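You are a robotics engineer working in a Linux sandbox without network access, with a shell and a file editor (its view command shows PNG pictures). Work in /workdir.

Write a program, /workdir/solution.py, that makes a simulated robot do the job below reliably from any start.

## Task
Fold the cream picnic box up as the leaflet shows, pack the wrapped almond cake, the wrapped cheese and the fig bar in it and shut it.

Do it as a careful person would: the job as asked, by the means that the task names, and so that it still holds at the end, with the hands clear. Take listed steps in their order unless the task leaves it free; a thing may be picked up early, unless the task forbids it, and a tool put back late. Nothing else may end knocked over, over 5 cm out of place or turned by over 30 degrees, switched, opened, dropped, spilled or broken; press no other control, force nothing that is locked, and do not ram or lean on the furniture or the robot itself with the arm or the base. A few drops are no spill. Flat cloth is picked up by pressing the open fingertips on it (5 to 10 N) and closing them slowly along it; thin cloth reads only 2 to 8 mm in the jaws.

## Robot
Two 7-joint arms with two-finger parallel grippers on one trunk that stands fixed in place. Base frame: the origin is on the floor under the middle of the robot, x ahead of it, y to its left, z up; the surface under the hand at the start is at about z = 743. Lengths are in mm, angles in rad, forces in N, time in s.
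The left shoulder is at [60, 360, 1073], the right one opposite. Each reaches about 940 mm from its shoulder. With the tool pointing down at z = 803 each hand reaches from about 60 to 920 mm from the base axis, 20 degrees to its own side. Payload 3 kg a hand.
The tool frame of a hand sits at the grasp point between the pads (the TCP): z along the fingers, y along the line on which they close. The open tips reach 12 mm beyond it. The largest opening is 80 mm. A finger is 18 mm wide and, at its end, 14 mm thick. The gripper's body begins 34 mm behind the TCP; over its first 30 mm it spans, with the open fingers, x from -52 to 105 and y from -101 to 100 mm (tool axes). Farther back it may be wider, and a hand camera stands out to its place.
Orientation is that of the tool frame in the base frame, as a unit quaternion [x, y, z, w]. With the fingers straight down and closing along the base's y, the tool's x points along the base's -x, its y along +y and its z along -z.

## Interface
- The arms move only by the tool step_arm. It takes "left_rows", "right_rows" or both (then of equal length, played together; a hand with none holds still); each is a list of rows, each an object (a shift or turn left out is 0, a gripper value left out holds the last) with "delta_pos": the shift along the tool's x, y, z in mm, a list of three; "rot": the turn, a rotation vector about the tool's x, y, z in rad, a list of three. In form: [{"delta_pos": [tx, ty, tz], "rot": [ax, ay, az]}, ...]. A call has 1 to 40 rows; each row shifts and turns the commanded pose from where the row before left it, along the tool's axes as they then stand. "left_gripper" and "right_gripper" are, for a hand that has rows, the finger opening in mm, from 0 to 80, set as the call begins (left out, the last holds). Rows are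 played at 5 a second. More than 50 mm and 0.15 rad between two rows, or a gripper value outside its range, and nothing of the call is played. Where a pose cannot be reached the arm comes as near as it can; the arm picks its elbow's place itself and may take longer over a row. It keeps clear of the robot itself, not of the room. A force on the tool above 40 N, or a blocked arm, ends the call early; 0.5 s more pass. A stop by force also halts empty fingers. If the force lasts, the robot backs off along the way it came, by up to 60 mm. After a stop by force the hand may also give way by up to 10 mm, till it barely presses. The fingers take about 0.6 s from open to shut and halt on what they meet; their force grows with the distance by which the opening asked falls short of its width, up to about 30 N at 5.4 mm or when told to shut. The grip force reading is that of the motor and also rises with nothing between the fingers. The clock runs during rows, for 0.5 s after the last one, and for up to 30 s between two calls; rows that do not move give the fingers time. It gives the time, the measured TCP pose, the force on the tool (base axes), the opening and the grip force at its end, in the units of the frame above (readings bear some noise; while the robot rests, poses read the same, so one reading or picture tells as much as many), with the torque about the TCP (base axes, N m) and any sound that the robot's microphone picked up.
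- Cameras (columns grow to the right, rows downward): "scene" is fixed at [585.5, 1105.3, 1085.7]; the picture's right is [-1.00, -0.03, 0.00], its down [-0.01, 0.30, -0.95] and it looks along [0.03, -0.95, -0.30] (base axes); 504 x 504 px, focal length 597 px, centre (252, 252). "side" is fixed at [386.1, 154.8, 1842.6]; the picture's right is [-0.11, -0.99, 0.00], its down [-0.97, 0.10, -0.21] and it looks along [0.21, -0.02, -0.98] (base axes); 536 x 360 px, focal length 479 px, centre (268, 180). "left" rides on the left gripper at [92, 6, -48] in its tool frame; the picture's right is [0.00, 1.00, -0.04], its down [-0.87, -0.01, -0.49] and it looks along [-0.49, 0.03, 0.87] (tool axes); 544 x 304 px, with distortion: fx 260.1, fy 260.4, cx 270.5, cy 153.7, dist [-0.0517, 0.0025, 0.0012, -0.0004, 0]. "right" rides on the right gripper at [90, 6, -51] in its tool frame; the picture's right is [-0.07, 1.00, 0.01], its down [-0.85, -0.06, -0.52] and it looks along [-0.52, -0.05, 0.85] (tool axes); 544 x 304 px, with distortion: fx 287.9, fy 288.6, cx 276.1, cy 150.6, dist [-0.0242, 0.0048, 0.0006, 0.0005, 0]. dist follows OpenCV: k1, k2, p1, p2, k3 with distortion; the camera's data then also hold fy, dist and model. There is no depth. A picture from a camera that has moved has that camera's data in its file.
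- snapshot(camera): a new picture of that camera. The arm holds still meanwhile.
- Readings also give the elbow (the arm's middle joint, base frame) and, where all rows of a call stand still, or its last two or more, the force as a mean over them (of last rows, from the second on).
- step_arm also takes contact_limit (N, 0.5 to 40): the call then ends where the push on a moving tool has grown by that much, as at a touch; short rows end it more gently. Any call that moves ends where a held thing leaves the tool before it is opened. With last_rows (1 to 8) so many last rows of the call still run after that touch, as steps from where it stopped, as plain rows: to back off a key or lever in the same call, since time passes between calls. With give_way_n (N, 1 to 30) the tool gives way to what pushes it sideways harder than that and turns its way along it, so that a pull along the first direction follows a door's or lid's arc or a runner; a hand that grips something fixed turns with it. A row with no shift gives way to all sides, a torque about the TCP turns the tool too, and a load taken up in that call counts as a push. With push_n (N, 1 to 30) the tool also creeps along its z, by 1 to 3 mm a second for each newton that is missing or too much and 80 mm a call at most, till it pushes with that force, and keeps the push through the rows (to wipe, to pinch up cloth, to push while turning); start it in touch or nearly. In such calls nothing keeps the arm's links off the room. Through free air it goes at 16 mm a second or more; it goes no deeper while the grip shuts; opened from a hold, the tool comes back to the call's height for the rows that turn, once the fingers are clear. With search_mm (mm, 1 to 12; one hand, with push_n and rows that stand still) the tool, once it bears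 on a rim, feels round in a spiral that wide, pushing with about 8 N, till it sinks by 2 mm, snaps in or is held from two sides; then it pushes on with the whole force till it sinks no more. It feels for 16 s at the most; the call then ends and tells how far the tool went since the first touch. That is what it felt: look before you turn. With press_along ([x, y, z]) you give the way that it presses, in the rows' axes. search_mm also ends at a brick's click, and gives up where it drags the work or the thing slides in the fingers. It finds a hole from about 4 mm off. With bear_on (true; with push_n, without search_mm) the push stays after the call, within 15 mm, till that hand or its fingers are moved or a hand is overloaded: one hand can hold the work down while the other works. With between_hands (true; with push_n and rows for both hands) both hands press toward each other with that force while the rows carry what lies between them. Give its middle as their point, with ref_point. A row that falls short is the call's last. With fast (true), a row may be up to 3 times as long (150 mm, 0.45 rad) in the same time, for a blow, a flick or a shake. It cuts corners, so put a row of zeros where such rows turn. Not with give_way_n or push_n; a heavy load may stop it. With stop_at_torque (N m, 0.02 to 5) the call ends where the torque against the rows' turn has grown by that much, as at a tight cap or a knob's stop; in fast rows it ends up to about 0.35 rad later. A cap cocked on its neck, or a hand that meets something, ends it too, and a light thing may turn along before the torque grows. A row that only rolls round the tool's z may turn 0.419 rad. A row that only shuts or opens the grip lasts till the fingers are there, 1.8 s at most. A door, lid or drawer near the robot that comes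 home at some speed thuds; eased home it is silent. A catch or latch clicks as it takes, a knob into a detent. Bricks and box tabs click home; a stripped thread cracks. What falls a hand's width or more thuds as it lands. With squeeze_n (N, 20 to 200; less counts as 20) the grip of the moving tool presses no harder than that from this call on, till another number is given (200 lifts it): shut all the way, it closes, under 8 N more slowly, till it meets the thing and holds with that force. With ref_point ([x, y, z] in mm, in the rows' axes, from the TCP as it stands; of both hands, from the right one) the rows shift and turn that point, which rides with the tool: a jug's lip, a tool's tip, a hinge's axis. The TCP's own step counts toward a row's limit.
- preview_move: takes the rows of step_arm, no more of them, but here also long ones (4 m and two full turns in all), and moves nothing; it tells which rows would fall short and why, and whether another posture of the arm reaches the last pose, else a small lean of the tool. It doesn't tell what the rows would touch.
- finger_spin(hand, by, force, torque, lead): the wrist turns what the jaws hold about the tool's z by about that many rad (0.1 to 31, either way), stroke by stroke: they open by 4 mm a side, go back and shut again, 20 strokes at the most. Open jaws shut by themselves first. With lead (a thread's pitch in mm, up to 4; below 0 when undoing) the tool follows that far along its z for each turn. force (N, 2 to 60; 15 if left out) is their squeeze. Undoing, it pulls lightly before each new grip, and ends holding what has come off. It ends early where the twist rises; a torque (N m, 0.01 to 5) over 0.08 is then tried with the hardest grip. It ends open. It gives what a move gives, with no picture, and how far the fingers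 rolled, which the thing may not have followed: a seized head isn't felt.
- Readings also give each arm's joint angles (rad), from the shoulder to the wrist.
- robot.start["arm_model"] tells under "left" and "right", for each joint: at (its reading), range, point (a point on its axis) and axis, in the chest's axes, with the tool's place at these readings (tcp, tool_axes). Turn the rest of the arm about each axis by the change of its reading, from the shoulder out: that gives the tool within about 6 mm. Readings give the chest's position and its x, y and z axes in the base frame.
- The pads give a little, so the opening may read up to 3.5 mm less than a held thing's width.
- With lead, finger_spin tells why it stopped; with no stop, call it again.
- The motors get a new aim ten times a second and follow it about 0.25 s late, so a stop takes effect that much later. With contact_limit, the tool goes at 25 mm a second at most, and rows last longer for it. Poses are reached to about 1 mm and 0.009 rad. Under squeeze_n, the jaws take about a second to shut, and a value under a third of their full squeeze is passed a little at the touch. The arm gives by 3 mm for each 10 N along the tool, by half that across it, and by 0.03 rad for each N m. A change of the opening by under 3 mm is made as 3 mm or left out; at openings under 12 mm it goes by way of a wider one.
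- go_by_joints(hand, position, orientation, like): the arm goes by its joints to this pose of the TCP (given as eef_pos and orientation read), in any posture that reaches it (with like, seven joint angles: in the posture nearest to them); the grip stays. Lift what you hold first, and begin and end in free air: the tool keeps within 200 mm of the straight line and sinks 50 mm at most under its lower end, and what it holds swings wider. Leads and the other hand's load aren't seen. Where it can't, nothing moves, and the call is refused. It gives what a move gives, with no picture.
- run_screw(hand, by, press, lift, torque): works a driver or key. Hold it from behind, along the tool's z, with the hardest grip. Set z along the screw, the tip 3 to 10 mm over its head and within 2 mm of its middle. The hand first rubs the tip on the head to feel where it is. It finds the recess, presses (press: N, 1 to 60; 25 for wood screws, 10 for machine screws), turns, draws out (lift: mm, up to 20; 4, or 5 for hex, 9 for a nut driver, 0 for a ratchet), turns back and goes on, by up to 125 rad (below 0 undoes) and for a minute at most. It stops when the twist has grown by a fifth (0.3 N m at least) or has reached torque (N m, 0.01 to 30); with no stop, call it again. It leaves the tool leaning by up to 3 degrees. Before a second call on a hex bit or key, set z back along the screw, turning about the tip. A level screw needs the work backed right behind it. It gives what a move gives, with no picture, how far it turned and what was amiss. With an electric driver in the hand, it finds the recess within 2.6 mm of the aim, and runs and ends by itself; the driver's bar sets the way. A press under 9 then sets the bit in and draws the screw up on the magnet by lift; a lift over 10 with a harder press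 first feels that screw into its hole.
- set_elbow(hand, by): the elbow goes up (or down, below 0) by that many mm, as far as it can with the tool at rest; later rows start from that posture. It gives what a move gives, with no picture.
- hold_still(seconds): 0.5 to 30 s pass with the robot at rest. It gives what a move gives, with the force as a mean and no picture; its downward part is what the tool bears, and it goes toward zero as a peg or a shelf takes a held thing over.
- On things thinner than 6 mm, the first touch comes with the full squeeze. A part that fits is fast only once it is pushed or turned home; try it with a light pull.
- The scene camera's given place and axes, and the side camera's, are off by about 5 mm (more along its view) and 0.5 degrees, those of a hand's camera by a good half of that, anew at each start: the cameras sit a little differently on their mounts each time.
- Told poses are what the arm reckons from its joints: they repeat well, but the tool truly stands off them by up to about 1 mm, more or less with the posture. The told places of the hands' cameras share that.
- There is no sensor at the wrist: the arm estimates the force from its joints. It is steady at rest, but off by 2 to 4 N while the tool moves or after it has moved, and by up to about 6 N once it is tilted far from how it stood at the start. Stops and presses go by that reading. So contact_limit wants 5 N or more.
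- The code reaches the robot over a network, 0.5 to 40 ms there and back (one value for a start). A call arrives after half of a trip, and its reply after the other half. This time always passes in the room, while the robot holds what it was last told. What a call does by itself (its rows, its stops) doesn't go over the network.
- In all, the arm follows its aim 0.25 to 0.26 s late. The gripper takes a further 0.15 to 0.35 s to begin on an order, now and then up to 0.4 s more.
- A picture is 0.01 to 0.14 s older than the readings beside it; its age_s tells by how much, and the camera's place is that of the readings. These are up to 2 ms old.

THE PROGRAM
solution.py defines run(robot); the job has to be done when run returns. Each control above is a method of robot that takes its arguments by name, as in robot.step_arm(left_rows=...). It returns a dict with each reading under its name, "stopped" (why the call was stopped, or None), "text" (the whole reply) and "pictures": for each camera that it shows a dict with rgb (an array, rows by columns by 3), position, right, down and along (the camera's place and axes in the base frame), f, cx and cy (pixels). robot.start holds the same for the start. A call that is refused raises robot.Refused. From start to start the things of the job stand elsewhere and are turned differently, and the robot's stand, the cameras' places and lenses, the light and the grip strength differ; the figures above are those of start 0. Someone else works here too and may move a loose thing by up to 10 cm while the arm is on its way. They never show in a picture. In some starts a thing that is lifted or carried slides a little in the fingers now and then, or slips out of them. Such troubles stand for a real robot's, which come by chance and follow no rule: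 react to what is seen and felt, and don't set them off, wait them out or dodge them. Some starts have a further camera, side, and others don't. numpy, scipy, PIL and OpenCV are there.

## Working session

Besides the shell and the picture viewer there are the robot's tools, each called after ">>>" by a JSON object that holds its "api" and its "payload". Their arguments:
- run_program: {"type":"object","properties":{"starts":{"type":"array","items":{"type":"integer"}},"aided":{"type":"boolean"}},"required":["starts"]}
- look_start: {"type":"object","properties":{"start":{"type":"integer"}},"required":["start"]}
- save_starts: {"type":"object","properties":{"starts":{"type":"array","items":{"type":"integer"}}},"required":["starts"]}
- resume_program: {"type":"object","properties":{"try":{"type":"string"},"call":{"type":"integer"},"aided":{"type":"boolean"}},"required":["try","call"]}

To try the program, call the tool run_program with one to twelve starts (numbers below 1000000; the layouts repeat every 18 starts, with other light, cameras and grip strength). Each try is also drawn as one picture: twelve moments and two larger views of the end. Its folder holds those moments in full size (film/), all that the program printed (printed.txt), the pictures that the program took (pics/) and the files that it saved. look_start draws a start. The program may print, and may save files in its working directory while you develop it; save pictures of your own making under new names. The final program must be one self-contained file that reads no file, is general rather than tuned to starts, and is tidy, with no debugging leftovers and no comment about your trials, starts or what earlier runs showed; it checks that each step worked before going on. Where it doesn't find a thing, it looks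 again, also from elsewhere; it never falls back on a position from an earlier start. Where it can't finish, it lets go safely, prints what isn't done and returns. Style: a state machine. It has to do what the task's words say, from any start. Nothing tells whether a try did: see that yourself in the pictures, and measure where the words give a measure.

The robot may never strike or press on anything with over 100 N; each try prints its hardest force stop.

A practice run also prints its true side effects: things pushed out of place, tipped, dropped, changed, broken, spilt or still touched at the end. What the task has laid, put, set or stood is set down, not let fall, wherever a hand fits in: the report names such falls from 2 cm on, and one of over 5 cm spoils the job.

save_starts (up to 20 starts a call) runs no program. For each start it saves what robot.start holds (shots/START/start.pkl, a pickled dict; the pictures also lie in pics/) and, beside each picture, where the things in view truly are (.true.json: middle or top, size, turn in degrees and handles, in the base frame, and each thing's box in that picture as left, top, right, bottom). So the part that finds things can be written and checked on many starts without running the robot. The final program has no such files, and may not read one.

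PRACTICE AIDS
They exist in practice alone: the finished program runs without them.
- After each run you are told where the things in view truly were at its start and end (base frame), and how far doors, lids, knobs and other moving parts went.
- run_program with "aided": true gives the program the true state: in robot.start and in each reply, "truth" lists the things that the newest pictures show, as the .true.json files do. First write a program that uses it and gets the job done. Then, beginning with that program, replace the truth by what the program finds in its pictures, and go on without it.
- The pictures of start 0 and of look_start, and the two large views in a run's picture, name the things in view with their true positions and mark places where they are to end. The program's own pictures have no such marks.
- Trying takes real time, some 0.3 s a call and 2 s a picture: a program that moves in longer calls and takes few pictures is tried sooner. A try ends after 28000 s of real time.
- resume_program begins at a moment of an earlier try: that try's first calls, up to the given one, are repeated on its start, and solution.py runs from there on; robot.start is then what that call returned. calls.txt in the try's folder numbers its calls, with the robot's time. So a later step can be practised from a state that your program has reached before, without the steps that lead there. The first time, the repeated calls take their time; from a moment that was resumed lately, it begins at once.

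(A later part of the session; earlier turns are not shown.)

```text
truly, at the start (base frame, mm): cream picnic box middle [612.0, 226.0, 740.0], turned -3.0 degrees; wrapped almond cake middle [647.0, -68.0, 759.0], turned -86.0 degrees; cream picnic box inside top [612.0, 228.0, 741.0], turned -3.0 degrees; wrapped cheese middle [621.0, -148.0, 759.0], turned 172.0 degrees; fig bar middle [568.0, -217.0, 758.0], turned -17.0 degrees; cream picnic box back wall middle [619.0, 353.0, 740.0], turned to -0.0 degrees (shut 90.0, open 0.0); cream picnic box left back ear middle [498.0, 360.0, 740.0], turned to 0.0 degrees (shut 90.0, open 0.0); cream picnic box right back ear middle [741.0, 346.0, 740.0], turned to 0.0 degrees (shut 90.0, open 0.0); cream picnic box lid middle [626.0, 475.0, 740.0], turned to 0.0 degrees (shut 90.0, open 0.0); cream picnic box left side middle [490.0, 233.0, 740.0], turned to 0.0 degrees (shut 90.0, open 0.0); cream picnic box right side middle [734.0, 219.0, 740.0], turned to 0.0 degrees (shut 90.0, open 0.0); cream picnic box left lid wing middle [515.0, 485.0, 740.0], turned to 0.0 degrees (shut 90.0, open 0.0); cream picnic box right lid wing middle [739.0, 472.0, 740.0], turned to 0.0 degrees (shut 90.0, open 0.0); picnic box leaflet middle [898.0, 242.0, 871.0], turned -88.0 degrees; cream picnic box front wall middle [605.0, 99.0, 740.0], turned to -0.0 degrees (shut 90.0, open 0.0); cream picnic box left front ear middle [483.0, 106.0, 740.0], turned to -0.0 degrees (shut 90.0, open 0.0)
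truly, at the end (base frame, mm): cream picnic box middle [575.0, 148.0, 740.0], turned 33.0 degrees; wrapped almond cake middle [529.0, 156.0, 751.0], turned -57.0 degrees; cream picnic box inside top [574.0, 150.0, 741.0], turned 33.0 degrees; wrapped cheese middle [592.0, 192.0, 751.0], turned -57.0 degrees; fig bar middle [618.0, 119.0, 749.0], turned 33.0 degrees; cream picnic box wall top middle [628.0, 65.0, 791.0], turned to 79.7 degrees (shut 90.0, open 0.0); cream picnic box back wall middle [519.0, 235.0, 765.0], turned to 87.6 degrees (shut 90.0, open 0.0); cream picnic box front wall middle [629.0, 63.0, 765.0], turned to 89.5 degrees (shut 90.0, open 0.0); cream picnic box inner wall middle [626.0, 69.0, 767.0], turned to 99.4 degrees (shut 90.0, open 0.0); cream picnic box lid flap middle [623.0, 72.0, 767.0], turned to 86.6 degrees (shut 90.0, open 0.0); cream picnic box right front ear middle [685.0, 102.0, 766.0], turned to 89.6 degrees (shut 90.0, open 0.0); cream picnic box left back ear middle [464.0, 195.0, 766.0], turned to 89.7 degrees (shut 90.0, open 0.0); cream picnic box left front ear middle [571.0, 29.0, 766.0], turned to 89.6 degrees (shut 90.0, open 0.0); cream picnic box lid middle [571.0, 154.0, 790.0], turned to 93.1 degrees (shut 90.0, open 0.0); picnic serving board middle [615.0, -138.0, 744.0], turned -24.0 degrees; cream picnic box right lid wing middle [650.0, 201.0, 769.0], turned to 90.0 degrees (shut 90.0, open 0.0)
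truly, parts that move: cream picnic box back wall turns from 90 (shut) to 0 (open) degrees: -0 at the start, -1.4 to 90.6 on the way, 87.6 at the end; cream picnic box left back ear turns from 90 (shut) to 0 (open) degrees: 0 at the start, 0 to 159.8 on the way, 89.7 at the end; cream picnic box right back ear turns from 90 (shut) to 0 (open) degrees: 0 at the start, 0 to 162.2 on the way, 89.6 at the end; cream picnic box lid turns from 90 (shut) to 0 (open) degrees: 0 at the start, -5 to 93.1 on the way, 93.1 at the end; cream picnic box left side turns from 90 (shut) to 0 (open) degrees: 0 at the start, 0 to 132.5 on the way, 89.4 at the end; cream picnic box right side turns from 90 (shut) to 0 (open) degrees: 0 at the start, 0 to 133.4 on the way, 89.4 at the end; cream picnic box left lid wing turns from 90 (shut) to 0 (open) degrees: 0 at the start, 0 to 157 on the way, 90.1 at the end; cream picnic box right lid wing turns from 90 (shut) to 0 (open) degrees: 0 at the start, 0 to 156.8 on the way, 90 at the end

start 45011: the program ran to its end; ended at 949 s after 621 calls; force stops 0; side effects: none; picture: runs/094_start45011/film.png
truly, at the start (base frame, mm): cream picnic box middle [653.0, 129.0, 746.0], turned -4.0 degrees; wrapped almond cake middle [628.0, -187.0, 766.0], turned 3.0 degrees; cream picnic box inside top [653.0, 130.0, 748.0], turned -4.0 degrees; wrapped cheese middle [541.0, -159.0, 765.0], turned 78.0 degrees; fig bar middle [461.0, -142.0, 764.0], turned 71.0 degrees; picnic serving board middle [565.0, -167.0, 750.0], turned -103.0 degrees; cream picnic box back wall middle [661.0, 256.0, 746.0], turned to -0.0 degrees (shut 90.0, open 0.0); cream picnic box left back ear middle [539.0, 263.0, 746.0], turned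 to 0.0 degrees (shut 90.0, open 0.0); cream picnic box lid middle [669.0, 377.0, 746.0], turned to 0.0 degrees (shut 90.0, open 0.0); cream picnic box left lid wing middle [557.0, 388.0, 746.0], turned to 0.0 degrees (shut 90.0, open 0.0); cream picnic box right back ear middle [783.0, 248.0, 746.0], turned to 0.0 degrees (shut 90.0, open 0.0); cream picnic box right lid wing middle [781.0, 374.0, 746.0], turned to 0.0 degrees (shut 90.0, open 0.0); cream picnic box left side middle [531.0, 136.0, 746.0], turned to 0.0 degrees (shut 90.0, open 0.0); cream picnic box lid flap middle [676.0, 495.0, 746.0], turned to 0.0 degrees (shut 90.0, open 0.0); cream picnic box right side middle [775.0, 121.0, 746.0], turned to 0.0 degrees (shut 90.0, open 0.0); cream picnic box inner wall middle [641.0, -56.0, 746.0], turned to 0.0 degrees (shut 90.0, open 0.0)
truly, at the end (base frame, mm): cream picnic box middle [573.0, 146.0, 746.0], turned 33.0 degrees; wrapped almond cake middle [527.0, 154.0, 758.0], turned 123.0 degrees; cream picnic box inside top [572.0, 148.0, 748.0], turned 33.0 degrees; wrapped cheese middle [591.0, 189.0, 757.0], turned 123.0 degrees; fig bar middle [621.0, 120.0, 756.0], turned 33.0 degrees; cream picnic box wall top middle [626.0, 63.0, 798.0], turned to 79.9 degrees (shut 90.0, open 0.0); cream picnic box front wall middle [628.0, 61.0, 772.0], turned to 89.5 degrees (shut 90.0, open 0.0); cream picnic box inner wall middle [624.0, 67.0, 773.0], turned to 99.2 degrees (shut 90.0, open 0.0); cream picnic box lid flap middle [622.0, 70.0, 774.0], turned to 86.7 degrees (shut 90.0, open 0.0); cream picnic box back wall middle [518.0, 233.0, 772.0], turned to 87.6 degrees (shut 90.0, open 0.0); cream picnic box right front ear middle [683.0, 100.0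, 772.0], turned to 89.6 degrees (shut 90.0, open 0.0); cream picnic box left front ear middle [569.0, 27.0, 772.0], turned to 89.6 degrees (shut 90.0, open 0.0); cream picnic box left back ear middle [462.0, 192.0, 772.0], turned to 89.7 degrees (shut 90.0, open 0.0); cream picnic box lid middle [569.0, 152.0, 796.0], turned to 93.0 degrees (shut 90.0, open 0.0); cream picnic box right lid wing middle [648.0, 199.0, 776.0], turned to 90.7 degrees (shut 90.0, open 0.0); cream picnic box right side middle [654.0, 199.0, 772.0], turned to 89.3 degrees (shut 90.0, open 0.0)
truly, parts that move: cream picnic box back wall turns from 90 (shut) to 0 (open) degrees: -0 at the start, -1 to 90.5 on the way, 87.6 at the end; cream picnic box left back ear turns from 90 (shut) to 0 (open) degrees: 0 at the start, 0 to 159.7 on the way, 89.7 at the end; cream picnic box lid turns from 90 (shut) to 0 (open) degrees: 0 at the start, -5.4 to 93 on the way, 93 at the end; cream picnic box left lid wing turns from 90 (shut) to 0 (open) degrees: 0 at the start, 0 to 155.1 on the way, 89.2 at the end; cream picnic box right back ear turns from 90 (shut) to 0 (open) degrees: 0 at the start, 0 to 162.6 on the way, 89.6 at the end; cream picnic box right lid wing turns from 90 (shut) to 0 (open) degrees: 0 at the start, 0 to 157.6 on the way, 90.7 at the end; cream picnic box left side turns from 90 (shut) to 0 (open) degrees: 0 at the start, 0 to 134.1 on the way, 89.3 at the end; cream picnic box lid flap turns from 90 (shut) to 0 (open) degrees: 0 at the start, -4.2 to 105.5 on the way, 86.7 at the end
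The fig bar has slipped.

start 45013: the program ran to its end; ended at 929 s after 574 calls; force stops 0; side effects: none; picture: runs/094_start45013/film.png
truly, at the start (base frame, mm): cream picnic box middle [675.0, 242.0, 738.0], turned 18.0 degrees; wrapped almond cake middle [669.0, -98.0, 759.0], turned -37.0 degrees; cream picnic box inside top [675.0, 244.0, 740.0], turned 18.0 degrees; wrapped cheese middle [644.0, -168.0, 757.0], turned 147.0 degrees; fig bar middle [592.0, -244.0, 757.0], turned -28.0 degrees; cream picnic box back wall middle [637.0, 364.0, 738.0], turned to -0.0 degrees (shut 90.0, open 0.0); cream picnic box left back ear middle [521.0, 326.0, 738.0], turned to 0.0 degrees (shut 90.0, open 0.0); cream picnic box left side middle [559.0, 205.0, 738.0], turned to 0.0 degrees (shut 90.0, open 0.0); cream picnic box right back ear middle [754.0, 400.0, 738.0], turned to 0.0 degrees (shut 90.0, open 0.0); cream picnic box lid middle [600.0, 480.0, 738.0], turned to 0.0 degrees (shut 90.0, open 0.0); cream picnic box left lid wing middle [492.0, 450.0, 738.0], turned to 0.0 degrees (shut 90.0, open 0.0); cream picnic box right side middle [792.0, 279.0, 738.0], turned to 0.0 degrees (shut 90.0, open 0.0); picnic serving board middle [650.0, -179.0, 743.0], turned -32.0 degrees; cream picnic box front wall middle [714.0, 121.0, 738.0], turned to -0.0 degrees (shut 90.0, open 0.0); cream picnic box left front ear middle [597.0, 84.0, 738.0], turned to -0.0 degrees (shut 90.0, open 0.0); cream picnic box wall top middle [722.0, 93.0, 738.0], turned to -0.0 degrees (shut 90.0, open 0.0)
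truly, at the end (base frame, mm): cream picnic box middle [584.0, 149.0, 738.0], turned 34.0 degrees; wrapped almond cake middle [539.0, 156.0, 750.0], turned 124.0 degrees; cream picnic box inside top [583.0, 151.0, 740.0], turned 34.0 degrees; wrapped cheese middle [602.0, 191.0, 749.0], turned -56.0 degrees; fig bar middle [629.0, 121.0, 748.0], turned 34.0 degrees; cream picnic box wall top middle [639.0, 68.0, 790.0], turned to 78.6 degrees (shut 90.0, open 0.0); cream picnic box front wall middle [641.0, 65.0, 764.0], turned to 89.6 degrees (shut 90.0, open 0.0); cream picnic box inner wall middle [637.0, 71.0, 766.0], turned to 100.5 degrees (shut 90.0, open 0.0); cream picnic box lid flap middle [635.0, 75.0, 767.0], turned to 87.0 degrees (shut 90.0, open 0.0); cream picnic box back wall middle [527.0, 234.0, 764.0], turned to 87.6 degrees (shut 90.0, open 0.0); cream picnic box right front ear middle [695.0, 105.0, 764.0], turned to 89.6 degrees (shut 90.0, open 0.0); cream picnic box right back ear middle [586.0, 269.0, 764.0], turned to 89.7 degrees (shut 90.0, open 0.0); cream picnic box left front ear middle [583.0, 30.0, 764.0], turned to 89.6 degrees (shut 90.0, open 0.0); cream picnic box left back ear middle [473.0, 193.0, 764.0], turned to 89.7 degrees (shut 90.0, open 0.0); cream picnic box lid middle [580.0, 155.0, 789.0], turned to 92.8 degrees (shut 90.0, open 0.0); cream picnic box right lid wing middle [659.0, 204.0, 769.0], turned to 89.9 degrees (shut 90.0, open 0.0)
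truly, parts that move: cream picnic box back wall turns from 90 (shut) to 0 (open) degrees: -0 at the start, -1.3 to 90.5 on the way, 87.6 at the end; cream picnic box left back ear turns from 90 (shut) to 0 (open) degrees: 0 at the start, 0 to 160 on the way, 89.7 at the end; cream picnic box left side turns from 90 (shut) to 0 (open) degrees: 0 at the start, 0 to 134.2 on the way, 89.3 at the end; cream picnic box right back ear turns from 90 (shut) to 0 (open) degrees: 0 at the start, 0 to 160.6 on the way, 89.7 at the end; cream picnic box lid turns from 90 (shut) to 0 (open) degrees: 0 at the start, -5.4 to 92.8 on the way, 92.8 at the end; cream picnic box left lid wing turns from 90 (shut) to 0 (open) degrees: 0 at the start, 0 to 157.8 on the way, 93.1 at the end; cream picnic box right side turns from 90 (shut) to 0 (open) degrees: 0 at the start, 0 to 133.6 on the way, 89.3 at the end; cream picnic box front wall turns from 90 (shut) to 0 (open) degrees: -0 at the start, -0 to 90.6 on the way, 89.6 at the end

start 45015: the program ran to its end; ended at 832 s after 528 calls; force stops 0; side effects: none; picture: runs/094_start45015/film.png
truly, at the start (base frame, mm): cream picnic box middle [526.0, 209.0, 742.0], turned 16.0 degrees; wrapped almond cake middle [539.0, -115.0, 761.0], turned -19.0 degrees; cream picnic box inside top [525.0, 210.0, 743.0], turned 16.0 degrees; wrapped cheese middle [628.0, -108.0, 759.0], turned 72.0 degrees; fig bar middle [705.0, -109.0, 759.0], turned 117.0 degrees; cream picnic box left back ear middle [373.0, 297.0, 742.0], turned to 0.0 degrees (shut 90.0, open 0.0); cream picnic box back wall middle [491.0, 331.0, 742.0], turned to -0.0 degrees (shut 90.0, open 0.0); cream picnic box left side middle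 [408.0, 175.0, 742.0], turned to 0.0 degrees (shut 90.0, open 0.0); picnic serving board middle [625.0, -125.0, 745.0], turned 83.0 degrees; cream picnic box left lid wing middle [348.0, 420.0, 742.0], turned to 0.0 degrees (shut 90.0, open 0.0); cream picnic box lid middle [457.0, 448.0, 742.0], turned to 0.0 degrees (shut 90.0, open 0.0); cream picnic box right back ear middle [608.0, 364.0, 742.0], turned to 0.0 degrees (shut 90.0, open 0.0); cream picnic box right side middle [643.0, 242.0, 742.0], turned to 0.0 degrees (shut 90.0, open 0.0); cream picnic box left front ear middle [444.0, 52.0, 742.0], turned to -0.0 degrees (shut 90.0, open 0.0); cream picnic box front wall middle [561.0, 86.0, 742.0], turned to -0.0 degrees (shut 90.0, open 0.0); cream picnic box right lid wing middle [564.0, 483.0, 742.0], turned to 0.0 degrees (shut 90.0, open 0.0)
truly, at the end (base frame, mm): cream picnic box middle [576.0, 145.0, 742.0], turned 32.0 degrees; wrapped almond cake middle [530.0, 153.0, 754.0], turned 122.0 degrees; cream picnic box inside top [575.0, 147.0, 743.0], turned 32.0 degrees; wrapped cheese middle [594.0, 188.0, 752.0], turned 122.0 degrees; fig bar middle [619.0, 115.0, 751.0], turned 32.0 degrees; cream picnic box wall top middle [628.0, 62.0, 793.0], turned to 78.4 degrees (shut 90.0, open 0.0); cream picnic box back wall middle [522.0, 232.0, 767.0], turned to 87.6 degrees (shut 90.0, open 0.0); cream picnic box front wall middle [630.0, 59.0, 767.0], turned to 89.6 degrees (shut 90.0, open 0.0); cream picnic box inner wall middle [626.0, 65.0, 769.0], turned to 100.6 degrees (shut 90.0, open 0.0); cream picnic box lid flap middle [624.0, 69.0, 770.0], turned to 86.9 degrees (shut 90.0, open 0.0); cream picnic box right back ear middle [582.0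, 265.0, 767.0], turned to 89.7 degrees (shut 90.0, open 0.0); cream picnic box left front ear middle [571.0, 26.0, 767.0], turned to 89.6 degrees (shut 90.0, open 0.0); cream picnic box left back ear middle [466.0, 192.0, 767.0], turned to 89.7 degrees (shut 90.0, open 0.0); cream picnic box right front ear middle [685.0, 98.0, 767.0], turned to 89.6 degrees (shut 90.0, open 0.0); picnic serving board middle [625.0, -125.0, 745.0], turned 83.0 degrees; cream picnic box lid middle [572.0, 151.0, 792.0], turned to 92.9 degrees (shut 90.0, open 0.0)
truly, parts that move: cream picnic box left back ear turns from 90 (shut) to 0 (open) degrees: 0 at the start, 0 to 160.7 on the way, 89.7 at the end; cream picnic box back wall turns from 90 (shut) to 0 (open) degrees: -0 at the start, -1.2 to 90.5 on the way, 87.6 at the end; cream picnic box left side turns from 90 (shut) to 0 (open) degrees: 0 at the start, 0 to 132.3 on the way, 89.3 at the end; cream picnic box left lid wing turns from 90 (shut) to 0 (open) degrees: 0 at the start, -0.1 to 156.8 on the way, 90.2 at the end; cream picnic box lid turns from 90 (shut) to 0 (open) degrees: 0 at the start, -5.5 to 92.9 on the way, 92.9 at the end; cream picnic box right back ear turns from 90 (shut) to 0 (open) degrees: 0 at the start, 0 to 162.6 on the way, 89.7 at the end; cream picnic box right side turns from 90 (shut) to 0 (open) degrees: 0 at the start, 0 to 134.2 on the way, 89.3 at the end; cream picnic box left front ear turns from 90 (shut) to 0 (open) degrees: -0 at the start, -0.2 to 126.8 on the way, 89.6 at the end
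```

```bash
cd /workdir && cmp solution.py final_094.py && echo same && python3 -m py_compile solution.py && echo compiles && wc -l solution.py && grep -nE "open\(|pickle|imwrite|np\.load|truth" solution.py | head
```

```text
same
compiles
1505 solution.py
```

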